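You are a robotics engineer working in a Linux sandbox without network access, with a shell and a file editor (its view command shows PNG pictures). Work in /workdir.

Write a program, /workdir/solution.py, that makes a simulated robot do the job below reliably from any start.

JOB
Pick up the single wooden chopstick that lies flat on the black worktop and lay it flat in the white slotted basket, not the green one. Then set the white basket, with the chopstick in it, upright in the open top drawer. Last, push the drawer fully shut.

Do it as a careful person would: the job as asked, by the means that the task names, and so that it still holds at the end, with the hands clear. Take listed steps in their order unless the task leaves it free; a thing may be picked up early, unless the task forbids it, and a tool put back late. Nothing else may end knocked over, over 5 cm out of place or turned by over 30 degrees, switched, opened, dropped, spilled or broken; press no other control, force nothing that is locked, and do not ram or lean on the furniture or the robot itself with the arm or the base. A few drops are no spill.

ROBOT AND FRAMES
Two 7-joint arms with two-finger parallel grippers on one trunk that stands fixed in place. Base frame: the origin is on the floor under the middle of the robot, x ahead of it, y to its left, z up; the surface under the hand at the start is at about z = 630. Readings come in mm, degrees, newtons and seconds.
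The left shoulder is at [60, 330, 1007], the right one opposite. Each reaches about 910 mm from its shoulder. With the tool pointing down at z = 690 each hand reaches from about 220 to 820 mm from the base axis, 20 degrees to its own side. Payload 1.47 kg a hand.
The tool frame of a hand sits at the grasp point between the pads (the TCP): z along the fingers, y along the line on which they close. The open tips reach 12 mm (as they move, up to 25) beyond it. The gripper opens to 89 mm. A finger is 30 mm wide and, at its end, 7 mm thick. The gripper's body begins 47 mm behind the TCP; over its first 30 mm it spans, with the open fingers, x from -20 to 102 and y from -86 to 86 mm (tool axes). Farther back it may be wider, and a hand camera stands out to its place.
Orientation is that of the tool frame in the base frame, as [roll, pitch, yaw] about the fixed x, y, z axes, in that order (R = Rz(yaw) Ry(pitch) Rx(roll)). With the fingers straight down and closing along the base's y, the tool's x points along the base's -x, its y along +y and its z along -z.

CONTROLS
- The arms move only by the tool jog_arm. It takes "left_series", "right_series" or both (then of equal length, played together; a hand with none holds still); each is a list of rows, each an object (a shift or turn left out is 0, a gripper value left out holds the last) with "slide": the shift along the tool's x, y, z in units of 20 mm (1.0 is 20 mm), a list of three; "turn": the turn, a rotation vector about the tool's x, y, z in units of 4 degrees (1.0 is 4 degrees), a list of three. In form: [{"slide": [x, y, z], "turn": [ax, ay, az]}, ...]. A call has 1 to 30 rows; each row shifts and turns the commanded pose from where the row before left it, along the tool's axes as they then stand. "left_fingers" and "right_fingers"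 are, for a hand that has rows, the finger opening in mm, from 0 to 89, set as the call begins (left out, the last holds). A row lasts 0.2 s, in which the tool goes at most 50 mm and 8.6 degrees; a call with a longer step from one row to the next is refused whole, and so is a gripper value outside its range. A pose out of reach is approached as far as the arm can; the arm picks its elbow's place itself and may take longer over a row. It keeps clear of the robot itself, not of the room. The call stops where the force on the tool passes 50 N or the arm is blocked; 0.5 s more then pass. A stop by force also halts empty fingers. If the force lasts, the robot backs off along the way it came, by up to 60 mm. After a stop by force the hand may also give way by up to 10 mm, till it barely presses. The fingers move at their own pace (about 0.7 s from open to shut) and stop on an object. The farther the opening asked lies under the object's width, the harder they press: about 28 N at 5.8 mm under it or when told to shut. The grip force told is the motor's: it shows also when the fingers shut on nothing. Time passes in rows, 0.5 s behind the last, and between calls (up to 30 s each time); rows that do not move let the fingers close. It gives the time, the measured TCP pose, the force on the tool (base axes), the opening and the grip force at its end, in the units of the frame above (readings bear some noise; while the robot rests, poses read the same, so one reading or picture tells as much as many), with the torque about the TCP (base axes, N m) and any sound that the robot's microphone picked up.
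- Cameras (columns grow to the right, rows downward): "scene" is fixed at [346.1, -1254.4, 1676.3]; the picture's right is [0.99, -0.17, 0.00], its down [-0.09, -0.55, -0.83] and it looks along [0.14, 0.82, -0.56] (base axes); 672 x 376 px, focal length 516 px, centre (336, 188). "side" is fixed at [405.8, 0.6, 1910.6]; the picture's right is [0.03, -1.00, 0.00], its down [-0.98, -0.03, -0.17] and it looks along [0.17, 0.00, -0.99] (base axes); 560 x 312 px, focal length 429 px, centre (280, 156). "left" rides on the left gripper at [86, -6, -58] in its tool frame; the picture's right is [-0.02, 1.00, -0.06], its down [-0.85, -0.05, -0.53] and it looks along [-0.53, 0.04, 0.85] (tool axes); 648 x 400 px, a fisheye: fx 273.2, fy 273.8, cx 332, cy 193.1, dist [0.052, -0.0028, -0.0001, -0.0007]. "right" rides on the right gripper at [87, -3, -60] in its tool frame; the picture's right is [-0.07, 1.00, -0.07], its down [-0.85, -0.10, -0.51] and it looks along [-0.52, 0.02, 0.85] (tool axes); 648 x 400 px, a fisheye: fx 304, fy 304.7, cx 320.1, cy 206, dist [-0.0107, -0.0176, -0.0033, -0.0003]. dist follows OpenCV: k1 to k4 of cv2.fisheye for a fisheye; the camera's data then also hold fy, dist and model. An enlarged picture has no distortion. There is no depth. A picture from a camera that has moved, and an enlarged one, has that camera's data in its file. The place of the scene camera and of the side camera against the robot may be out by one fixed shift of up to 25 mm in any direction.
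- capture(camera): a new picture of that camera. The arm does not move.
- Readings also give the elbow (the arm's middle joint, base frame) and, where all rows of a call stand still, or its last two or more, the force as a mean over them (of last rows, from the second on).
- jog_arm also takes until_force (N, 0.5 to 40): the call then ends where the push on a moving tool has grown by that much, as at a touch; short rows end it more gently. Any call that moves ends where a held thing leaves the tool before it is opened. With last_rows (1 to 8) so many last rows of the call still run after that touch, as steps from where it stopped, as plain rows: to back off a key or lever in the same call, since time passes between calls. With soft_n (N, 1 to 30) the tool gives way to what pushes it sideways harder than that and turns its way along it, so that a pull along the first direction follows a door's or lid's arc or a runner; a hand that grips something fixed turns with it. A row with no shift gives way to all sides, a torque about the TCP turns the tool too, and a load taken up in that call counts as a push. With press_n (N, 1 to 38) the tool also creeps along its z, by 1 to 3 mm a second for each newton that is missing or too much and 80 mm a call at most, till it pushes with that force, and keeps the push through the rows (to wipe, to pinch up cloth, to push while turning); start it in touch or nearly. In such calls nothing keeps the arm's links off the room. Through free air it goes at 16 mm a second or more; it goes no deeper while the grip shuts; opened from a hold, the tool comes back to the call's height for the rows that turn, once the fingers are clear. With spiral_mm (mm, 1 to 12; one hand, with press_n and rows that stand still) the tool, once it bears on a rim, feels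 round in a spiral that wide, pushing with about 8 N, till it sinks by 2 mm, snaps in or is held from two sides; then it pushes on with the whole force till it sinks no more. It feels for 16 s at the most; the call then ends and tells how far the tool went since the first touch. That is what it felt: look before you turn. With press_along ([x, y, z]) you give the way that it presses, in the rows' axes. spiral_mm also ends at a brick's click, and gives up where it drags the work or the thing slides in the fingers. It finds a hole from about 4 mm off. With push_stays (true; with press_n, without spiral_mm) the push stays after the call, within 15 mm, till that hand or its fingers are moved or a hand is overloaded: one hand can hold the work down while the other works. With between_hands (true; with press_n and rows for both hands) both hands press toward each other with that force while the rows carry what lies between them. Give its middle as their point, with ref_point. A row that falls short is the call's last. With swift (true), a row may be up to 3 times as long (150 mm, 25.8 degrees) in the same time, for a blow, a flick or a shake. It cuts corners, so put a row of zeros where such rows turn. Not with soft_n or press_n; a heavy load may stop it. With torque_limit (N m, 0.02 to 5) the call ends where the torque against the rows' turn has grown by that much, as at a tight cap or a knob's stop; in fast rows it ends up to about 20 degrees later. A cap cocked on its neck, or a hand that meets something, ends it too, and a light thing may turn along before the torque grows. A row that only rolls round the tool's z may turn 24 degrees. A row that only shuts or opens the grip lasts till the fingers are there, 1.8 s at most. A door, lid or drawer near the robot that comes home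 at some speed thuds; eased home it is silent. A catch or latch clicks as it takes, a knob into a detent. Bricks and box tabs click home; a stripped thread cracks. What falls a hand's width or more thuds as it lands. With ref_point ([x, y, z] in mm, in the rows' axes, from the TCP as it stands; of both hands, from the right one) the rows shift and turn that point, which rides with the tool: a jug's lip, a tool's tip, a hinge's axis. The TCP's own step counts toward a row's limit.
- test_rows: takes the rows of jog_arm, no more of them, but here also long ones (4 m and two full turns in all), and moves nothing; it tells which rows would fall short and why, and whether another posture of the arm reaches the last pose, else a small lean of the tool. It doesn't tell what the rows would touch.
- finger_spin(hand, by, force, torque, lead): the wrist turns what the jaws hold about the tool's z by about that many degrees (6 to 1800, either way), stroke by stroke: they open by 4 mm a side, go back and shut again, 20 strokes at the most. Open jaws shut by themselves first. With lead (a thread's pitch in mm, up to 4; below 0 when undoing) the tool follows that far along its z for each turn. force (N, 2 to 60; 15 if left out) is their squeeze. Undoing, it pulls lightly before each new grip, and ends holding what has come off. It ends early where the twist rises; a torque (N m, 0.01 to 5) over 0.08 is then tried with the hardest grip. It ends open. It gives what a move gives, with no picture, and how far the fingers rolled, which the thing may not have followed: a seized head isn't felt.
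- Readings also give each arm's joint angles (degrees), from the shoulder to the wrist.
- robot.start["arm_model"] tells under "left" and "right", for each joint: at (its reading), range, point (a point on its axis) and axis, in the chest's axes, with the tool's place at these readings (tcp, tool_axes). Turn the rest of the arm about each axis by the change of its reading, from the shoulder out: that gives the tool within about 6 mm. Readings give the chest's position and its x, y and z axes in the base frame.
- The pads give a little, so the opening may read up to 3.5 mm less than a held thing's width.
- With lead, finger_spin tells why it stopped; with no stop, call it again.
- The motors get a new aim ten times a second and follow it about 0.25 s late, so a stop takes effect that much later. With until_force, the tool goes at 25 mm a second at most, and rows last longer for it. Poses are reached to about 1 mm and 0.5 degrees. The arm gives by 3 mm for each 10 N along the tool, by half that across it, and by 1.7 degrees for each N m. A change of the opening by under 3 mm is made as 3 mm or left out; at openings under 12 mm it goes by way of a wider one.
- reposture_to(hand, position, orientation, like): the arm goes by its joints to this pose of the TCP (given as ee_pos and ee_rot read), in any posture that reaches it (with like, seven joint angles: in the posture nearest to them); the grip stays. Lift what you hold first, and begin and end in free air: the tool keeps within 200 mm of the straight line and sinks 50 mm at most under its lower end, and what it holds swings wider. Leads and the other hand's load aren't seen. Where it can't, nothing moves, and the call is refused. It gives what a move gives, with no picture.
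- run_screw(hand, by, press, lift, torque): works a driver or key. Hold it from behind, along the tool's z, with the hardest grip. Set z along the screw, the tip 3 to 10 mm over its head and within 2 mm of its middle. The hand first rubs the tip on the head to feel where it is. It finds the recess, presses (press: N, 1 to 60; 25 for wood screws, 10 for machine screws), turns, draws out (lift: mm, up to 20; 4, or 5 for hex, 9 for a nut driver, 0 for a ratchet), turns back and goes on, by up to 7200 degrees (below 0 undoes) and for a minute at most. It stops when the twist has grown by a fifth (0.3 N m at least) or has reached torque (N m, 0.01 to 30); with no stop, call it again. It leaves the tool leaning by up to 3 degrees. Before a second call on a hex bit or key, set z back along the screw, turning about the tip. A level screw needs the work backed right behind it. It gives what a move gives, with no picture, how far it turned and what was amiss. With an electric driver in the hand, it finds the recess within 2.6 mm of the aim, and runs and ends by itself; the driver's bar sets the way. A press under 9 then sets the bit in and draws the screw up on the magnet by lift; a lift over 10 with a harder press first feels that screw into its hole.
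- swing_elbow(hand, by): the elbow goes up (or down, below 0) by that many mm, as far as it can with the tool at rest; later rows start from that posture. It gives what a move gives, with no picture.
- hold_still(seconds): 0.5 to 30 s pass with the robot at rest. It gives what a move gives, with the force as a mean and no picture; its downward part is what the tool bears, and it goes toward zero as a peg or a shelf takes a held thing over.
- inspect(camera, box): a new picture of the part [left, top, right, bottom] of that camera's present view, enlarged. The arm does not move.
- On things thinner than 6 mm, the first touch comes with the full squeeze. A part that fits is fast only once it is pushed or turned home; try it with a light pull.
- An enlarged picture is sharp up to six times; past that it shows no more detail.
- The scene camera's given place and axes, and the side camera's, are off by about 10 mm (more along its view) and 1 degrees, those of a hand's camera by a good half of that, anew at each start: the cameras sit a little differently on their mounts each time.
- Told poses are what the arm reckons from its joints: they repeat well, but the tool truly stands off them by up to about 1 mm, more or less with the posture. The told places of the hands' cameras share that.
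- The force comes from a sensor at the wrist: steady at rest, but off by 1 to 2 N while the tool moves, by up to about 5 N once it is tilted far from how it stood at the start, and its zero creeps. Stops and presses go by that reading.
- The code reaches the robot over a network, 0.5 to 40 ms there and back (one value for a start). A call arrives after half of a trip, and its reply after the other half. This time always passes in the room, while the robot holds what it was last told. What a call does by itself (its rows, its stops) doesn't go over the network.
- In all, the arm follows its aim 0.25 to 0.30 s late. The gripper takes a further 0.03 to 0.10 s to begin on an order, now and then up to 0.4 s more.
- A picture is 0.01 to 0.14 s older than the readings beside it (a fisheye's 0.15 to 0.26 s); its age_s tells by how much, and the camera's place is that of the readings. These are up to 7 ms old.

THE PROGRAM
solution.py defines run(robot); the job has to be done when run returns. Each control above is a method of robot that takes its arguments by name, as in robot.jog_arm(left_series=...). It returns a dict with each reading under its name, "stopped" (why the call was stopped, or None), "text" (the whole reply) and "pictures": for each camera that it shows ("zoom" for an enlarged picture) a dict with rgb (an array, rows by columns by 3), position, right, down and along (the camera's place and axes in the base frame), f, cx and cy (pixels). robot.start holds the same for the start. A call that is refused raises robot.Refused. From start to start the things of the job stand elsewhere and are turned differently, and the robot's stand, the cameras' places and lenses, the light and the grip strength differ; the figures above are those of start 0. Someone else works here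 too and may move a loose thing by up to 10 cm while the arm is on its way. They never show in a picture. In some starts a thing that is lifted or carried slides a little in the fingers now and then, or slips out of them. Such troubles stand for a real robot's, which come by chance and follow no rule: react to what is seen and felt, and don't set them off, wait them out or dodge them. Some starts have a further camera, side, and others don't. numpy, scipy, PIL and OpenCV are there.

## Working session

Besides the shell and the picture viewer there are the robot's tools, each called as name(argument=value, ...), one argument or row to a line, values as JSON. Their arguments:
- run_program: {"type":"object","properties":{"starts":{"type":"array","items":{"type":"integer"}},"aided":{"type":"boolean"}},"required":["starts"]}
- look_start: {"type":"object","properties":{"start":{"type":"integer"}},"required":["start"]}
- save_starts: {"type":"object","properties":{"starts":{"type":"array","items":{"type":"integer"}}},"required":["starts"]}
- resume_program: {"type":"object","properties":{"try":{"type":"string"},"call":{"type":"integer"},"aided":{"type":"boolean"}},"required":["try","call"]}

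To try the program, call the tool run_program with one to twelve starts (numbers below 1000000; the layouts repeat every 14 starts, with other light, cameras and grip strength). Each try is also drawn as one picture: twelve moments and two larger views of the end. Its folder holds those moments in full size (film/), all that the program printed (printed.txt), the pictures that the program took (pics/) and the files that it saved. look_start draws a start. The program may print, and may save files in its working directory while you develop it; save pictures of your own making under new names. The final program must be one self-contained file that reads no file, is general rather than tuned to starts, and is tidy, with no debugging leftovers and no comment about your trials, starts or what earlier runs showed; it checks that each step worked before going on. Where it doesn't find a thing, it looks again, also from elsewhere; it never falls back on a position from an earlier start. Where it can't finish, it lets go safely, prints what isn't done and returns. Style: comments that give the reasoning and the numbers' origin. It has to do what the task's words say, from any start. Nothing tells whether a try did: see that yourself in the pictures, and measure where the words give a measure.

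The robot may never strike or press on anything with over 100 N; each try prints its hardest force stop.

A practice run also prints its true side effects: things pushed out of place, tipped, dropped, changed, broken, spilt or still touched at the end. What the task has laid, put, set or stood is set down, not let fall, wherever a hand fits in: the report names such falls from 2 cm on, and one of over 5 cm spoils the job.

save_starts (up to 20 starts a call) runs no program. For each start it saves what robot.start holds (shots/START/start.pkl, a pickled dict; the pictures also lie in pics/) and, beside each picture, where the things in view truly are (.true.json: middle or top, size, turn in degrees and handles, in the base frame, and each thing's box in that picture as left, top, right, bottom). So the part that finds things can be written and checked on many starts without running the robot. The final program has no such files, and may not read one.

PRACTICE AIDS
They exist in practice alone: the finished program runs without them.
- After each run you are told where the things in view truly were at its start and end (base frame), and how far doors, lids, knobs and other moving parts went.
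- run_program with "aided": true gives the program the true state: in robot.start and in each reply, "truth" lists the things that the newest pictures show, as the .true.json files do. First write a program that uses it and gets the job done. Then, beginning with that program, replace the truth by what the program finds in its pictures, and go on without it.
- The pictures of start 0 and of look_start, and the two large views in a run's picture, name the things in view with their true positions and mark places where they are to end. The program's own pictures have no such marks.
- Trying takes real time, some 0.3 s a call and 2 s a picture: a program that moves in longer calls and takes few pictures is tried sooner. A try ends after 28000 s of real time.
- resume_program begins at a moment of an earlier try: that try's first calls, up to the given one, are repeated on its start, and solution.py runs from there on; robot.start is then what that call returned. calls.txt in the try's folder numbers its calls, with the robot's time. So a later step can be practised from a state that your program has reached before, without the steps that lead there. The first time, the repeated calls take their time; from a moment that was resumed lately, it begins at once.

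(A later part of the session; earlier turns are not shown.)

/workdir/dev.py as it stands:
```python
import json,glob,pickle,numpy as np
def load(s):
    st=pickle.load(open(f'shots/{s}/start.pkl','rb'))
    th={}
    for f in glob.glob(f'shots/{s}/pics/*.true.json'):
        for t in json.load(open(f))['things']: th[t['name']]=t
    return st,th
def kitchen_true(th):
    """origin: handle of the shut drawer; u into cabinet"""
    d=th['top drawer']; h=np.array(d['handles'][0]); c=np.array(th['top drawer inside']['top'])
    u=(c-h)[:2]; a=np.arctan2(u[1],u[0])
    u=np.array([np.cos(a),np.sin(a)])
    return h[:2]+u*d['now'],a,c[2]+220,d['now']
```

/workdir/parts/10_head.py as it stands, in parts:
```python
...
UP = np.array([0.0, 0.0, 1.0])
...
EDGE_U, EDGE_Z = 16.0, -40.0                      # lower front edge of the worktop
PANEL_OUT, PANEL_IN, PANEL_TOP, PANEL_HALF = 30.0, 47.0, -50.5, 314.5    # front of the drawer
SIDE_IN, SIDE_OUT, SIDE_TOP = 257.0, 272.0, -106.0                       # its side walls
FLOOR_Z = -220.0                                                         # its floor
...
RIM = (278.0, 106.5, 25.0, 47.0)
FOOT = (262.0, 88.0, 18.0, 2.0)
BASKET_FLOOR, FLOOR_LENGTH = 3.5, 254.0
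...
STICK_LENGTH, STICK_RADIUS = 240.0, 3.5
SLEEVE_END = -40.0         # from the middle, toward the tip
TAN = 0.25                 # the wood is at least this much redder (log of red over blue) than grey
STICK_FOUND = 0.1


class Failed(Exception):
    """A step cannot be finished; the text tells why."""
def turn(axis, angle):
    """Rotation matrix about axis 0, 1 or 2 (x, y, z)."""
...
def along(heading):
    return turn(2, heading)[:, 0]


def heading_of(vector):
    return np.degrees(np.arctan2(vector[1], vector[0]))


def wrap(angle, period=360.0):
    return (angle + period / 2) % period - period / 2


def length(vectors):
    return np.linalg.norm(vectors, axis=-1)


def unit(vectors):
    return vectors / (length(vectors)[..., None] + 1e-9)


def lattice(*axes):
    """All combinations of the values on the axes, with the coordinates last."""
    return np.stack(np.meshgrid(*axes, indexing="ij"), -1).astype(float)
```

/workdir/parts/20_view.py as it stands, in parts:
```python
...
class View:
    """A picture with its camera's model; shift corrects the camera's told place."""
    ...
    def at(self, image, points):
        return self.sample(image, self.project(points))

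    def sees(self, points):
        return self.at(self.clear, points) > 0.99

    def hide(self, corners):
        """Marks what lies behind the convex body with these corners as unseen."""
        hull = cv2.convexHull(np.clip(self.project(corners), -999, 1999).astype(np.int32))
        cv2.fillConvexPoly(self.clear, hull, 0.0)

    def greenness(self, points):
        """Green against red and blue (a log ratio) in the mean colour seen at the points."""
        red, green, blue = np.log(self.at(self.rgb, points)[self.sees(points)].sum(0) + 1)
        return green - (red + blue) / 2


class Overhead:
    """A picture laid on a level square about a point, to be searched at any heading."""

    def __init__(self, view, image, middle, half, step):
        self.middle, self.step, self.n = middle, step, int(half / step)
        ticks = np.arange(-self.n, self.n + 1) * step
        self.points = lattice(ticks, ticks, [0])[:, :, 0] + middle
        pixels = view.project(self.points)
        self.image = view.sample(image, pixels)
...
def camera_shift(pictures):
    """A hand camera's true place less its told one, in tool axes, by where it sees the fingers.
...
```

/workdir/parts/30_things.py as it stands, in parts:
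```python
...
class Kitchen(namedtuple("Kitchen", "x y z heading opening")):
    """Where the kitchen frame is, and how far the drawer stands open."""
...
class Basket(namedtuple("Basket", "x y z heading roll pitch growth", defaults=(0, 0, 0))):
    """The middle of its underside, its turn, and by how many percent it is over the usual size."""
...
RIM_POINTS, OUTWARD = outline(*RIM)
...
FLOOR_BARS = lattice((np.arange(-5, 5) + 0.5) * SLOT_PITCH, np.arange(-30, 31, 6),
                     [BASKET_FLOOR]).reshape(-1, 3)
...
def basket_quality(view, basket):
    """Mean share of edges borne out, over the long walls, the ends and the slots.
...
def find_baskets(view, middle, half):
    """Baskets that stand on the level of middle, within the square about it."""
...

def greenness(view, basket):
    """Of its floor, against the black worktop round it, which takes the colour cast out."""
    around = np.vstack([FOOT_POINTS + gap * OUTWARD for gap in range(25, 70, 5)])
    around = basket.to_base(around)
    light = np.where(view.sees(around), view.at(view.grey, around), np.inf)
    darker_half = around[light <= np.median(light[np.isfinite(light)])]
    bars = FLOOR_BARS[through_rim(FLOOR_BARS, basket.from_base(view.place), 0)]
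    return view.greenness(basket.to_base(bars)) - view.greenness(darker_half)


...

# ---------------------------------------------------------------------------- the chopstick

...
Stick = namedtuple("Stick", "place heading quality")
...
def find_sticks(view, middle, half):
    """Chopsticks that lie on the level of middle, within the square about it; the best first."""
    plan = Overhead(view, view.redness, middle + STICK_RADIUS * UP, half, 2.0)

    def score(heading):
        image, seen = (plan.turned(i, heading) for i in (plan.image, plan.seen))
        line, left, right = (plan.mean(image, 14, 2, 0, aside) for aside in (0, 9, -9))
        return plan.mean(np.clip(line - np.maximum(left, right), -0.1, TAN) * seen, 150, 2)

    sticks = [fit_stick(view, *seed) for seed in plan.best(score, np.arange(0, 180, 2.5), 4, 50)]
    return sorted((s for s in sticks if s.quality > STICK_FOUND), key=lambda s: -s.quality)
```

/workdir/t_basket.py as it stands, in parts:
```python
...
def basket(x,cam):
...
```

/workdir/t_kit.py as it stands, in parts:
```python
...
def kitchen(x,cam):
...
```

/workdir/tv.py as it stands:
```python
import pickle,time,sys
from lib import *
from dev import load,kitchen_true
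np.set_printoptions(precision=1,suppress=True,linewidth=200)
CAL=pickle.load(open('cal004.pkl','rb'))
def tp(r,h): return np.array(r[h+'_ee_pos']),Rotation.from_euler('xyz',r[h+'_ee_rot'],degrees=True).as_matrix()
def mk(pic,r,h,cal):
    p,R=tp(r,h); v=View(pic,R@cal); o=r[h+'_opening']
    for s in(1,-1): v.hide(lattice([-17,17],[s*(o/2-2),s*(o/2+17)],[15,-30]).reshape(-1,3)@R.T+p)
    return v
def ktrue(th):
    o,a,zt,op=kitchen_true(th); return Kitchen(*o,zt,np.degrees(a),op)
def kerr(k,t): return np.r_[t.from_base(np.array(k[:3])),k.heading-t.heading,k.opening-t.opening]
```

```bash
cd /workdir; python - <<'E'
p='parts/30_things.py'; s=open(p).read()
a=s.index("def greenness(view, basket)"); b=s.index("# ---------------------------------------------------------------------------- the chopstick")
s=s[:a]+'''def is_white(view, basket):
    """The green basket has the same shape, so the floor's colour decides.

    Held against the whole picture, which takes the colour cast out, the white one's green is
    2 to 10 % weaker than its red and blue, the green one's 8 to 14 % stronger.
    """
    bars = basket.to_base(FLOOR_BARS)
    floor, picture = view.at(view.rgb, bars)[view.sees(bars)], view.rgb[view.clear > 0]
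    red, green, blue = np.log((floor.sum(0) + 1) / picture.sum(0))
    return green - (red + blue) / 2 < 0.035


def find_white_basket(view, middle, half):
    white = [basket for basket in find_baskets(view, middle, half) if is_white(view, basket)]
    return max(white, key=lambda basket: basket_quality(view, basket), default=None)


'''+s[b:]
s=s.replace("np.arange(0, 180, 2.5), 4, 50)]","np.arange(0, 180, 2.5), 5, 90)]")
open(p,'w').write(s)
p='parts/20_view.py'; s=open(p).read()
s=s[:s.index("\n    def greenness")]+"\n\n"+s[s.index("class Overhead"):]
open(p,'w').write(s)
p='parts/10_head.py'; s=open(p).read()
s=s.replace("STICK_FOUND = 0.1\n",'''STICK_FOUND = 0.6          # other lines, like the worktop's shiny edge, come to 0.5 at the most

# The arm, from its arm_model: the wrist's middle lies 247 behind the TCP and 76 to the side, and
# is 649 from the shoulder when the elbow is straight.
WRIST_BEHIND, WRIST_ASIDE = 247.0, 76.0
MOST_STRETCH, LEAST_STRETCH = 638.0, 290.0
MOST_TWIST = 150.0         # the last joint turns 175 each way; the rest is for the elbow's swing
TIP = 25.0                 # nearly shut fingers end so far beyond the TCP
WIDE_OPEN = 89.0
''')
open(p,'w').write(s)
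E
cat > parts/40_arm.py <<'E'
# ---------------------------------------------------------------------------- the arms

class Pose(namedtuple("Pose", "place heading roll pitch")):
    """A TCP pose.  heading points to the camera's side of the hand; with no roll and pitch the
    fingers point down.  A pitch below 0 swings them toward the heading, a roll over 0 to its left.
    """

    @property
    def axes(self):
        return turn(2, self.heading) @ turn(0, self.roll) @ turn(1, self.pitch) * [1, -1, -1]

    def to_base(self, points):
        return np.asarray(points, float) @ self.axes.T + self.place

    def from_base(self, points):
        return (points - self.place) @ self.axes

    def shifted(self, by):
        return self._replace(place=self.place + by)


def posed(point, target, heading, roll, pitch):
    """The pose with this turn that puts a point given in the tool frame on the target."""
    pose = Pose(np.zeros(3), heading, roll, pitch)
    return pose.shifted(target - pose.to_base(point))


def fingertip_corners(opening):
    half = opening / 2
    return lattice([-15, 15], [-half - 7, -half, half, half + 7], [TIP]).reshape(-1, 3)


def resting(pose, opening, z):
    """The pose raised or lowered so that the fingers' lowest corner is at the height z."""
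    return pose.shifted((z - pose.to_base(fingertip_corners(opening))[:, 2].min()) * UP)


def hand_spheres(opening):
    """The hand at openings up to 50 as spheres (x, y, z, radius), measured from pictures of it."""
    half = opening / 2
    blocks = (([-11, 0, 11], half + 3.5, [21], 4), ([-8, 8], half + 7, [8, -4, -16], 7),  # fingers
              ([-7, 7], half + 20, [-28], 8), ([-7, 7], 0.9 * half + 44, [-44], 8),      # knuckles
              ([-18, 0, 18], 40, [-60, -80, -100], 12), ([-18, 18], 15, [-60, -80], 12),  # body
              ([-21, 0, 21], 32, [-120, -140], 16), ([0], 0, [-130, -160, -190], 38),
              ([-45], 8, [-88, -102, -116], 11),                     # box opposite the camera
              ([88], 6, [-70], 19), ([60], 0, [-98], 12))            # camera and its stalk
    return np.vstack([lattice(xs, sorted({y, -y}), zs, [r]).reshape(-1, 4) for xs, y, zs, r in blocks])


class Arm:
    """One arm: where it can go, how to get there, and its camera."""

    def __init__(self, robot, name):
        self.robot, self.name, self.reading = robot, name, robot.start
        self.side = 1 if name == "left" else -1
        self.shoulder = np.array(robot.start["chest position"]) + [60, 330 * self.side, 0]
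        self.finger_pictures, self.camera_shift = [], np.zeros(3)
        self.calibrate(robot.start["pictures"][name])

    def read(self, key):
        return self.reading[f"{self.name}_{key}"]

    @property
    def pose(self):
        axes = Rotation.from_euler("xyz", self.read("ee_rot"), degrees=True).as_matrix()
        angles = Rotation.from_matrix(axes * [1, -1, -1]).as_euler("ZXY", degrees=True)
        return Pose(np.array(self.read("ee_pos")), *angles)

    def flange(self, pose):
        return pose.to_base([0, 0, -WRIST_BEHIND])

    def stretch(self, pose):
        """From the shoulder to the wrist's middle, which the arm turns toward the shoulder."""
        x, y, z = pose.from_base(self.shoulder)
        return np.hypot(np.hypot(x, y) - WRIST_ASIDE, z + WRIST_BEHIND)

    def twist(self, pose):
        """About the last joint's angle: 0 with the camera on the side away from the shoulder."""
        x, y, _ = pose.from_base(self.shoulder)
        return np.degrees(np.arctan2(-y, -x))

    def strain(self, pose):
        """A cost that grows toward the arm's limits, and is infinite beyond them."""
        stretch, twist = self.stretch(pose), abs(self.twist(pose))
        if not LEAST_STRETCH < stretch < MOST_STRETCH or twist > MOST_TWIST:
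            return np.inf
        return max(stretch - MOST_STRETCH + 30, 0) / 15 + max(twist - 110, 0) / 30

    def drawn_in(self, pose):
        """The pose, moved level toward the shoulder as far as it takes to be in reach."""
        inward = unit((self.shoulder - self.flange(pose)) * [1, 1, 0])
        for _ in range(4):
            pose = pose.shifted(inward * max(self.stretch(pose) - MOST_STRETCH - 2, 0))
        return pose

    def unwound(self, start, goal):
        """The goal, its heading counted so that the last joint stays off its stops on the way."""
        joint = self.side * self.read("joint angles")[6]
        twist = joint + wrap(self.twist(start) - joint)
        bearings = [heading_of(self.flange(pose) - self.shoulder) for pose in (start, goal)]
        rough = start.heading + self.twist(goal) - twist + wrap(bearings[1] - bearings[0])
        return goal._replace(heading=rough + wrap(goal.heading - rough))

    def jog(self, rows, opening=None, **options):
        if opening is not None:
            options[f"{self.name}_fingers"] = float(opening)
        self.reading = self.robot.jog_arm(**{f"{self.name}_series": rows}, **options)
        return self.reading["stopped"]

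    def follow(self, poses, opening=None, until_force=None):
        """Goes through the poses, a row each.  Tells whether it was stopped by the touch asked."""
        options = {"until_force": until_force} if until_force else {}
        for first in range(0, len(poses), 30):
            rows, before = [], self.pose
            for pose in poses[first:first + 30]:
                twist = Rotation.from_matrix(before.axes.T @ pose.axes).as_rotvec(degrees=True)
                rows.append({"slide": (before.from_base(pose.place) / 20).tolist(),
                             "turn": (twist / 4).tolist()})
                before = pose
            stopped = self.jog(rows, opening, **options)
            if stopped and until_force and "as much as was asked" in stopped:
                return True
            if stopped:
                raise Failed(f"the {self.name} arm was stopped: {stopped}")
        return False

    def move(self, goal, opening=None, step=40.0):
        """A straight, eased move through free air, by up to step mm and step / 5 degrees a row."""
        start = self.pose
        start, goal = (np.r_[p.place, p[1:]] for p in (start, self.unwound(start, goal)))
        change = goal - start
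        rows = np.pi / 2 * max(length(change[:3]), 5 * length(change[3:])) / step    # eased: pi / 2
        legs = int(rows / 28) + 1
        eased = (1 - np.cos(np.linspace(0, np.pi, int(rows / legs) + 3)[1:])) / 2
        for leg in range(legs):
            way = start + change * ((leg + eased[:, None]) / legs)
            self.follow([self.drawn_in(Pose(w[:3], *w[3:])) for w in way], opening)
        if length(self.pose.place - self.drawn_in(Pose(goal[:3], *goal[3:])).place) > 15:
            raise Failed(f"the {self.name} arm did not get where it was sent")

    def feel(self, goal, force=3.0, step=4.0, opening=None):
        """Goes straight toward the goal till the push grows by the force; tells if it did."""
        start = self.pose
        rows = int(length(goal.place - start.place) / step) + 1
        way = np.linspace(start.place, goal.place, rows + 1)[1:]
        return self.follow([goal._replace(place=place) for place in way], opening, force)

    def set_fingers(self, opening):
        self.jog([{}] * 3, opening)

    def calibrate(self, picture):
        pose = self.pose
        self.finger_pictures.append((picture, pose.place, pose.axes, self.read("opening")))
        self.camera_shift = camera_shift(self.finger_pictures)

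    def view_of(self, picture):
        """The view of a picture taken in the present pose, without what the fingers cover."""
        pose, half = self.pose, self.read("opening") / 2
        view = View(picture, pose.axes @ self.camera_shift)
        tip = np.interp(2 * half, [40, 60, WIDE_OPEN], [TIP, 21, 12])    # the fingers swing on links
        for side in (1, -1):
            corners = lattice([-16, 16], side * (half + np.array([-1, 15])), [tip + 1, tip - 50])
            view.hide(pose.to_base(corners.reshape(-1, 3)))
        return view

    def look(self, calibrate=False):
        # A picture is up to 0.26 s old and the arm trails by 0.3 s, so it is let settle first.
        self.jog([{}])
        picture = self.robot.capture(camera=self.name)["pictures"][self.name]
        if calibrate:
            self.calibrate(picture)
        return self.view_of(picture)

    def look_pose(self, target, distance, swing=0.0):
        """The camera aimed at the target, from as nearly straight above as the arm reaches."""
        heading = heading_of(target - self.shoulder) + swing
        for pitch in range(-30, -71, -5):    # the camera is tilted by 30 against the fingers
            pose = posed([87 - 0.5 * distance, 0, 0.866 * distance - 60], target, heading, 0, pitch)
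            if self.stretch(pose) < MOST_STRETCH - 15:
                break
        return pose

    def park_pose(self):
        """Beside its own shoulder, high and out of the other arm's way."""
        bearing = 70 * self.side
        return Pose(self.shoulder + 330 * along(bearing) + 120 * UP, bearing - 110 * self.side, 0, 0)


E
cat > parts/50_plan.py <<'E'
# ---------------------------------------------------------------------------- planning

def box_distance(points, low, high):
    """From points to a box with these corners; below 0 inside it."""
    outside = np.maximum(np.subtract(low, points), np.subtract(points, high))
    return length(np.maximum(outside, 0)) + np.minimum(outside.max(-1), 0)


def basket_clearance(pose, spheres, basket):
    """The hand's least distance from the basket's walls, taken 8 thick for the tabs on them."""
    points = basket.from_base(pose.to_base(spheres[:, :3]))
    rise = np.clip(points[:, 2] / RIM[3], 0, 1)[:, None]
    long, wide, radius, _ = (FOOT + rise * np.subtract(RIM, FOOT)).T
    core = np.stack([long / 2 - radius, wide / 2 - radius], 1)
    aside = box_distance(points[:, :2], -core, core) - radius
    return (np.hypot(np.maximum(abs(aside - 2) - 4, 0), np.maximum(points[:, 2] - RIM[3] - 1, 0))
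            - spheres[:, 3]).min()


def tightness(clearance, least, ample):
    """A cost that grows as a clearance shrinks from ample, and is infinite under the least."""
    return np.inf if clearance < least else 4 * max(ample - clearance, 0) / (ample - least)


Choice = namedtuple("Choice", "cost pose details", defaults=(None, None))
NO_CHOICE = Choice(np.inf)


def cheapest(choices):
    return min(choices, key=lambda choice: choice.cost, default=NO_CHOICE)


# How the chopstick is held: the hand's pitch, +1 if the tip points to the camera's side and -1 if
# the sleeve does, and how far from its middle toward that side the fingers hold it.
StickGrip = namedtuple("StickGrip", "pitch way offset")


def pinch_point(pitch):
    """Where the held chopstick's axis is in the tool frame: a pitched hand grips by a corner."""
    return np.array([max(pitch / 2, -8), 0, TIP - 3])


def landmark_in_sight(grip):
    """Whether the camera sees an end of the bare wood of the held chopstick, with room to slip."""
    lean = np.radians(-grip.pitch)
    camera = np.array([87, 82]) - [pinch_point(grip.pitch)[0], 0]    # ahead of and over the pinch
    ahead, over = camera @ [[np.cos(lean), np.sin(lean)], [-np.sin(lean), np.cos(lean)]]
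    farthest = ahead + over * np.tan(lean + np.radians(4))    # its picture ends 4 degrees on
    return any(32 < grip.way * mark - grip.offset < farthest - 10
               for mark in (SLEEVE_END, STICK_LENGTH / 2))


def plan_stick_pick(arm, grip, stick, level, basket):
    """The best pose to take the chopstick in; details is the opening to come down with.

    For more reach the hand may roll a little or stand askew, as shutting turns the chopstick.
    """
    heading = stick.heading + 90 - 90 * grip.way
    target = stick.place + grip.offset * along(heading)
    choices = []
    for roll, skew in product((0, 8, -8), (0, 12, -12, 24, -24, 36, -36)):
        opening = 22 + 0.65 * abs(skew)    # a finger is 30 wide
        pose = posed(pinch_point(grip.pitch), target, heading + skew, roll, grip.pitch)
        pose = resting(pose, opening, level)
        cost = arm.strain(pose) + abs(roll) / 5 + abs(skew) / 8
        if cost < cheapest(choices).cost:
            cost += tightness(basket_clearance(pose, hand_spheres(opening), basket), 2, 10)
            choices.append(Choice(cost, pose, opening))
    return cheapest(choices)


LAY_OPENING = 16.0


def plan_stick_lay(arm, grip, basket):
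    """The best pose that lays the held chopstick along the basket's floor."""
    choices = []
    for flip, roll, aside in product((0, 180), (0, 8, -8, 15, -15), (0, 10, -10)):
        heading = basket.heading + flip
        target = basket.to_base([0, aside, BASKET_FLOOR]) + grip.offset * along(heading)
        pose = posed(pinch_point(grip.pitch), target + STICK_RADIUS * UP, heading, roll, grip.pitch)
        pose = resting(pose, 2 * STICK_RADIUS, target[2])
        cost = arm.strain(pose) + abs(roll) / 8 + abs(aside) / 20
        if cost < cheapest(choices).cost:
            cost += tightness(basket_clearance(pose, hand_spheres(LAY_OPENING), basket), 2, 10)
            choices.append(Choice(cost, pose))
    return cheapest(choices)


def plan_stick(arm, stick, level, basket, extra_cost, with_lay=True):
    """The best grip (in details) that serves both to pick the chopstick up and to lay it in."""
    best = NO_CHOICE
    for grip in map(StickGrip._make, product((0, -10, -20, -28, -35), (1, -1), range(-80, 61, 20))):
        cost = -grip.pitch / 15 + abs(grip.offset) / 50 + extra_cost(grip)
        if cost < best.cost and landmark_in_sight(grip):
            cost += plan_stick_lay(arm, grip, basket).cost if with_lay else 0
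            if cost < best.cost:
                pick = plan_stick_pick(arm, grip, stick, level, basket)
                best = cheapest([best, Choice(cost + pick.cost, pick.pose, grip)])
    return best


# How the basket is held: the bearing of the pinched wall from its middle (0 and 180 are the
# ends), +1 or -1 for the way along that wall that the camera is on, how far that way from the
# wall's middle the fingers hold it, and the hand's pitch.
BasketGrip = namedtuple("BasketGrip", "wall way offset pitch")
WALL_LEAN = 11.0
WALL_OPENING = 22.0
CARRY_HEIGHT = 30.0        # clears the worktop and the drawer's front, and is no height to fall


def wall_pose(grip, basket):
    """The pose that pinches the wall's top 30 mm, the pads leaning as the wall does."""
    half = (RIM[1] if grip.wall % 180 else RIM[0]) / 2
    z = RIM[3] - 29 + 15 * np.sin(np.radians(-grip.pitch))    # no corner reaches the chopstick
    outward = half - 1 - (RIM[3] - z) * np.tan(np.radians(WALL_LEAN))
    tips = basket.to_base(turn(2, grip.wall) @ [outward, grip.way * grip.offset, z])
    return posed([0, 0, TIP], tips, basket.heading + grip.wall + 90 * grip.way,
                 WALL_LEAN * grip.way, grip.pitch)


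def basket_grips():
    """Grips with their own costs; the fingers keep to the straight wall, between its tabs."""
    for grip in map(BasketGrip._make, product((90, 270, 0, 180), (1, -1), (0, 20, -20, 38, -38),
                                              (0, -10, 10, -20, -30))):
        lean, long_wall = np.radians(-grip.pitch), grip.wall % 180 > 0
        at_rim = abs(grip.offset - 22 * np.tan(lean)) + 15 / np.cos(lean)
        if at_rim < (56 if long_wall else 29):
            yield grip, abs(grip.pitch) / 15 + abs(grip.offset) / 40 + 2.5 * (not long_wall)


def carried(pose, basket, goal):
    """The pose of a hand that holds the basket in this pose, once it has taken it to the goal."""
    spin = goal.heading - basket.heading
    return pose._replace(place=goal.place + turn(2, spin) @ (pose.place - basket.place),
                         heading=pose.heading + spin)


def plan_drawer_place(arm, pose, basket, kitchen):
    """The best pose to set the basket on the drawer's floor from straight above, its length across
    the drawer; details is the basket there."""
    front = PANEL_IN - kitchen.opening
    obstacles = [([EDGE_U - 3, -2000, -999], [999, 2000, 0]),    # the worktop and all under it
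                 ([front - 17, -PANEL_HALF, -999], [front, PANEL_HALF, PANEL_TOP]),
                 ([front, SIDE_IN, -999], [999, SIDE_OUT, SIDE_TOP]),
                 ([front, -SIDE_OUT, -999], [999, -SIDE_IN, SIDE_TOP])]
    spots = lattice(np.arange(front + 85, EDGE_U - 60, 5), np.arange(-80, 81, 20), [FLOOR_Z])
    spots = spots.reshape(-1, 3)
    choices = []
    for flip in (90, -90):
        there = Basket(*kitchen.to_base([0, 0, 0]), kitchen.heading + flip)
        hand = carried(pose, basket, there)
        spheres = hand_spheres(WALL_OPENING)
        points = np.vstack([hand.to_base(spheres[:, :3]), hand.to_base(spheres[:, :3] - [0, 0, 35]),
                            there.to_base(RIM_POINTS[::3])])
        radii = np.r_[spheres[:, 3], spheres[:, 3], np.full(len(RIM_POINTS[::3]), 6)]    # 6: tabs
        points = kitchen.from_base(points) + spots[:, None]
        clearances = np.min([box_distance(points, *box) - radii for box in obstacles], (0, 2))
        for spot, clearance in zip(spots, clearances):
            cost = tightness(clearance, 7, 30) + abs(spot[1]) / 150
            if cost < cheapest(choices).cost:
                goal = Basket(*kitchen.to_base(spot), there.heading)
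                end = carried(pose, basket, goal)
                cost += max(arm.strain(end), arm.strain(end.shifted((CARRY_HEIGHT - FLOOR_Z) * UP)))
                choices.append(Choice(cost + abs(arm.twist(end) - arm.twist(pose)) / 120, end, goal))
    return cheapest(choices)


def plan_basket(arm, basket, plan_place, extra_cost):
    """The best grip (in details) for which plan_place(arm, pose, basket) has a place as well."""
    picks = []
    for grip, cost in basket_grips():
        pose = wall_pose(grip, basket)
        picks.append(Choice(cost + arm.strain(pose) + extra_cost(grip), pose, grip))
    best = NO_CHOICE
    for pick in sorted(picks, key=lambda choice: choice.cost):
        if pick.cost < best.cost:
            cost = pick.cost + plan_place(arm, pick.pose, basket).cost
            best = cheapest([best, pick._replace(cost=cost)])
    return best


PUSH_Z = -85.0             # between the top of the drawer's front and its handle


def push_pose(kitchen, v, skew, opening):
    """Shut fingertips on the drawer's front when it is so far open.

    Near the robot there is room only for a steep hand; at the end it must lie nearly level to
    pass under the worktop's overhang.
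    """
    pitch = np.interp(opening, [70, 270], [-70, -20])
    return posed([15, 0, TIP - 1], kitchen.to_base([PANEL_OUT - opening, v, PUSH_Z]),
                 kitchen.heading + skew, 0, pitch)


def plan_push(arm, kitchen):
    """The line to push along, as near the handle as the arm allows; details are v and the skew."""
    other_shoulder = arm.shoulder - [0, 660 * arm.side, 0]
    choices = []
    for v, skew in product(range(-240, 241, 40), (0, 15, -15, 30, -30)):
        poses = [push_pose(kitchen, v, skew, o) for o in np.linspace(kitchen.opening + 35, -5, 8)]
        room = min(length(arm.flange(pose) - other_shoulder) for pose in poses)
        cost = max(map(arm.strain, poses)) + tightness(room, 220, 330) + abs(v) / 100 + abs(skew) / 15
        choices.append(Choice(cost, poses[0], (v, skew)))
    return cheapest(choices)


E
cat parts/[1-5]*.py > lib.py; cat > t5.py <<'E'
from tv import *
class Rb: pass
def arms(st):
    r=Rb(); r.start=st; Arm.calibrate=lambda s,p:None
    return [Arm(r,h) for h in('left','right')]
def f(p): return None if p is None else (np.round(p[1:]).astype(int).tolist())
if __name__=='__main__':
  for s in range(14):
    st,th=load(s); K=ktrue(th); A=arms(st); c=th['chopstick']; b=th['white basket']
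    B=Basket(*b['top'][:2],K.z,b['yaw']); S=Stick(np.array([*c['centre'][:2],K.z+3.5]),c['yaw'],1)
    print('---',s)
    for a in A:
        t=time.time(); p=plan_stick(a,S,K.z,B,lambda g:0); t1=time.time()-t
        if p.pose: 
            l=plan_stick_lay(a,p.details,B); k=plan_stick_pick(a,p.details,S,K.z,B)
            print(a.name,'stick %.1f'%p.cost,tuple(p.details),'o',k.details,'roll',p.pose.roll,'str %.0f tw %.0f'%(a.stretch(p.pose),a.twist(p.pose)),'lay roll',l.pose.roll,'str %.0f tw %.0f'%(a.stretch(l.pose),a.twist(l.pose)),'%.1fs'%t1)
        t=time.time(); p=plan_basket(a,B,lambda a,p,b:plan_drawer_place(a,p,b,K),lambda g:0); t1=time.time()-t
        if p.pose:
            l=plan_drawer_place(a,p.pose,B,K)
            print(a.name,'basket %.1f'%p.cost,tuple(p.details),'str %.0f tw %.0f'%(a.stretch(p.pose),a.twist(p.pose)),'-> %.1f'%l.cost,K.from_base(l.details.place)[:2],'tcp',K.from_base(l.pose.place)[:2],'str %.0f tw %.0f'%(a.stretch(l.pose),a.twist(l.pose)),'%.1fs'%t1,end=' ')
        p=plan_push(a,K); print(a.name,'push %.1f'%p.cost,p.details)
E
python t5.py
```

```text
--- 0
left stick 2.9 (0, 1, -80) o 22.0 roll 0 str 589 tw -29 lay roll 8 str 593 tw -79 0.1s
left basket 2.7 (270, 1, 0, -20) str 533 tw -80 -> 1.4 [-73.  80.] tcp [-125.1   88.6] str 597 tw -43 1.4s left push 5.3 (240, 0)
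right basket 0.9 (270, -1, 0, 0) str 591 tw 48 -> 0.9 [-73.  -0.] tcp [-124.4   -0. ] str 293 tw 94 0.1s right push inf (-240, 0)
--- 1
left stick 5.4 (-10, -1, 0) o 29.8 roll 8 str 633 tw -83 lay roll 0 str 608 tw 30 0.2s
left basket 3.1 (90, 1, -20, -20) str 605 tw 37 -> 1.2 [-73.   0.] tcp [-125.1   28.6] str 572 tw -43 0.8s left push 2.4 (240, 0)
right basket 3.0 (90, 1, 0, -20) str 607 tw -21 -> 1.7 [-148.   -0.] tcp [-95.9  -8.6] str 425 tw 94 0.3s right push 4.4 (240, -30)
--- 2
left stick 0.0 (0, -1, 0) o 22.0 roll 0 str 558 tw 33 lay roll 0 str 415 tw 60 0.0s
left basket 1.2 (270, 1, 0, 0) str 507 tw 64 -> 1.2 [-73.  -0.] tcp [-124.4    0. ] str 468 tw -17 0.8s left push 0.0 (0, 0)
right push 3.3 (40, 15)
--- 3
left stick 4.4 (0, 1, -80) o 22.0 roll 0 str 579 tw 32 lay roll 8 str 631 tw -94 0.2s
left basket 0.5 (90, 1, 0, 0) str 573 tw -87 -> 0.5 [-80.2   0. ] tcp [-131.6    0. ] str 598 tw -30 0.1s left push 2.9 (200, 0)
right basket 0.5 (90, -1, 0, 0) str 603 tw 34 -> 0.5 [-80.2  40. ] tcp [-131.6   40. ] str 292 tw 66 0.1s right push 3.8 (240, -15)
--- 4
left stick 0.0 (0, -1, 0) o 22.0 roll 0 str 516 tw 46 lay roll 0 str 555 tw -79 0.0s
left basket 0.5 (270, 1, 0, 0) str 461 tw -78 -> 0.5 [-77.7  -0. ] tcp [-129.1   -0. ] str 526 tw -20 0.1s left push 0.0 (0, 0)
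right push 0.9 (0, 0)
--- 5
left stick 0.6 (0, -1, -20) o 22.0 roll 0 str 563 tw 116 lay roll 0 str 444 tw -91 0.0s
left basket 0.5 (90, -1, 0, 0) str 547 tw -89 -> 0.5 [-152.4    0. ] tcp [-101.    0.] str 500 tw -34 0.2s left push 0.0 (0, 0)
right push 1.1 (0, 0)
--- 6
left stick 4.0 (-20, -1, -40) o 22.0 roll -8 str 609 tw 100 lay roll 0 str 611 tw 22 0.2s
left basket 3.2 (0, -1, 0, 0) str 559 tw 114 -> 0.6 [-143.   -0.] tcp [-143.   137.1] str 538 tw 42 0.3s left push 2.0 (200, 0)
right basket 3.2 (0, -1, 0, 0) str 594 tw 53 -> 0.7 [-128.   -0.] tcp [-128.   137.1] str 468 tw -28 0.2s right push 2.4 (240, 0)
--- 7
left stick 1.3 (-20, -1, 0) o 22.0 roll 0 str 588 tw -43 lay roll 0 str 601 tw 34 0.1s
left basket 4.6 (0, -1, 0, 0) str 527 tw 129 -> 1.5 [-122.6   -0. ] tcp [-122.6  137.1] str 560 tw 39 0.5s left push 2.0 (200, 0)
right push 2.4 (240, 0)
--- 8
left stick 1.3 (-20, -1, 0) o 22.0 roll 0 str 512 tw -5 lay roll 0 str 601 tw -55 0.1s
left basket 0.8 (270, 1, 0, 0) str 583 tw -46 -> 0.8 [-73.  20.] tcp [-124.4   20. ] str 590 tw -32 0.1s left push 2.9 (200, 0)
right stick 7.7 (-28, -1, -60) o 29.8 roll 8 str 631 tw -55 lay roll 0 str 543 tw 84 0.2s
right basket 1.0 (270, -1, 0, 0) str 488 tw 69 -> 1.0 [-73.  60.] tcp [-124.4   60. ] str 293 tw 62 0.3s right push 3.4 (240, -15)
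--- 9
left stick 0.0 (0, -1, 0) o 22.0 roll 0 str 491 tw 2 lay roll 0 str 466 tw -52 0.0s
left basket 0.2 (90, -1, 0, 0) str 551 tw -56 -> 0.2 [-152.    0.] tcp [-100.6   -0. ] str 544 tw -35 0.1s left push 0.0 (0, 0)
right push 0.0 (0, 0)
--- 10
left stick 2.7 (-28, -1, -40) o 22.0 roll 0 str 573 tw -1 lay roll 0 str 597 tw -0 0.1s
left basket 2.9 (180, -1, 0, 0) str 573 tw 90 -> 0.4 [-132.3   -0. ] tcp [-132.3  137.1] str 550 tw 46 0.1s left push 2.9 (240, 0)
right basket 1.9 (270, 1, 0, 0) str 596 tw -45 -> 1.9 [-72.3  -0. ] tcp [-123.7   -0. ] str 331 tw -93 0.4s right push 4.4 (240, -30)
--- 11
left stick 2.9 (-20, 1, -80) o 22.0 roll 0 str 520 tw -38 lay roll 0 str 590 tw -25 0.1s
left basket 2.6 (270, 1, -20, -20) str 607 tw -18 -> 0.7 [-73.  -0.] tcp [-125.1   28.6] str 605 tw -40 0.2s left push 3.4 (240, 0)
right basket 0.8 (270, 1, 0, 0) str 571 tw -68 -> 0.8 [-73.  -0.] tcp [-124.4   -0. ] str 324 tw -93 0.3s right push inf (-240, 0)
--- 12
left basket 3.4 (90, 1, 0, 0) str 607 tw -91 -> 3.4 [-64.6  80. ] tcp [-116.   80.] str 603 tw -33 0.8s left push 2.9 (240, 0)
right basket 3.0 (180, 1, 0, 0) str 598 tw -42 -> 0.5 [-124.6   -0. ] tcp [-124.6 -137.1] str 378 tw 22 0.2s right push 4.4 (240, -30)
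--- 13
left stick 0.3 (0, -1, 0) o 22.0 roll 0 str 608 tw 118 lay roll 0 str 578 tw 2 0.0s
left basket 0.8 (90, 1, 0, 0) str 592 tw 9 -> 0.8 [-90.9  80. ] tcp [-142.3   80. ] str 586 tw -27 0.4s left push 4.5 (240, 0)
right basket 3.1 (90, 1, 0, -30) str 603 tw -58 -> 1.1 [-80.9  -0. ] tcp [-133.1   12.5] str 326 tw -125 0.2s right push inf (-240, 0)
```

```bash
cd /workdir; cat > t6.py <<'E'
from t5 import *
st,th=load(12); K=ktrue(th); A=arms(st); c=th['chopstick']; b=th['white basket']; a=A[0]
B=Basket(*b['top'][:2],K.z,b['yaw']); S=Stick(np.array([*c['centre'][:2],K.z+3.5]),c['yaw'],1)
print(S,heading_of(S.place-a.shoulder),B,heading_of(B.place-a.shoulder))
for g in map(StickGrip._make, product((-10,-20,-28,-35), (1, -1), range(-80, 61, 20))):
    if landmark_in_sight(g):
        p=plan_stick_pick(a,g,S,K.z,B); l=plan_stick_lay(a,g,B)
        if p.pose or l.pose: print(tuple(g),'%.1f'%p.cost,f(p.pose),'%.1f'%l.cost,f(l.pose))
rng=np.random.default_rng(0); from collections import Counter; C=Counter()
for i in range(150):
    yaw=rng.uniform(-5,5); ru,rv=rng.uniform(-660,-570),rng.uniform(233,345)
    o=-turn(2,yaw)@[ru,rv,0]; K=Kitchen(o[0],o[1],rng.uniform(840,858),yaw,rng.uniform(252,308))
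    B=Basket(*K.to_base([rng.uniform(90,190),rng.uniform(170,520),0]),rng.uniform(0,360))
    while 1:
        S=Stick(K.to_base([rng.uniform(80,270),rng.uniform(400,850),3.5]),rng.uniform(0,360),1)
        q=B.from_base(S.place+np.linspace(-120,120,13)[:,None]*along(S.heading))
        if box_distance(q[:,:2],[-139,-53],[139,53]).min()>15: break
    d=[plan_stick(a,S,K.z,B,lambda g:0).cost<1e9 for a in A]; 
    if any(d): C['direct']+=1
    else:
        pk=plan_stick(A[0],S,K.z,B,lambda g:0,False).cost<1e9; ly=any(plan_stick_lay(A[0],StickGrip(p,-1,o),B).cost<1e9 for p in(-20,-28,-35) for o in(-40,-20,0))
        C['pick',pk,'lay',ly]+=1
    d=[plan_basket(a,B,lambda a,p,b:plan_drawer_place(a,p,b,K),lambda g:0).cost<1e9 for a in A]; C['basket',*d]+=1
print(C)
E
time python t6.py | sed 's/np.True_/T/g;s/np.False_/F/g'
```

```text
Stick(place=array([850. , 308. , 854.5]), heading=81.0, quality=1) -1.6171117844786327 Basket(x=768.0, y=29.0, z=np.float64(851.0), heading=66.0, roll=0, pitch=0, growth=0) -23.055820741400492
(-10, 1, -80) inf None inf [66, -15, -10]
(-10, 1, 40) inf None 6.7 [66, -15, -10]
(-10, 1, 60) inf None 6.7 [246, 15, -10]
(-10, -1, -40) inf None 6.9 [66, -15, -10]
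(-10, -1, -20) inf None 6.8 [66, -15, -10]
(-10, -1, 0) inf None 6.7 [66, -15, -10]
(-20, 1, 40) inf None 6.7 [66, -15, -20]
(-20, 1, 60) inf None 6.7 [66, -15, -20]
(-20, -1, -40) inf None inf [66, -15, -20]
(-20, -1, -20) inf None inf [66, -15, -20]
(-20, -1, 0) inf None inf [66, -15, -20]
(-28, 1, -80) 7.0 [45, -8, -28] inf None
(-28, 1, 20) 6.5 [57, -8, -28] inf [66, -15, -28]
(-28, 1, 40) 6.6 [57, -8, -28] inf [66, -15, -28]
(-28, 1, 60) 7.3 [45, -8, -28] inf [66, -15, -28]
(-28, -1, -20) inf None inf [66, -15, -28]
(-28, -1, 0) inf None inf [66, -15, -28]
(-35, 1, -80) 6.1 [45, -8, -35] inf None
(-35, 1, 20) 5.8 [57, -8, -35] inf None
(-35, 1, 40) 5.8 [57, -8, -35] inf [66, -15, -35]
(-35, 1, 60) 5.9 [57, -8, -35] inf [66, -15, -35]
(-35, -1, -20) 8.1 [297, 8, -35] inf None
(-35, -1, 0) 7.7 [297, 8, -35] inf None
Counter({'direct': 130, ('basket', T, T): 128, ('basket', T, False): 15, ('pick', T, 'lay', False): 14, ('basket', False, T): 7, ('pick', T, 'lay', True): 3, ('pick', False, 'lay', True): 2, ('pick', False, 'lay', False): 1})
real	2m36.200s
user	2m27.725s
sys	0m8.525s
```

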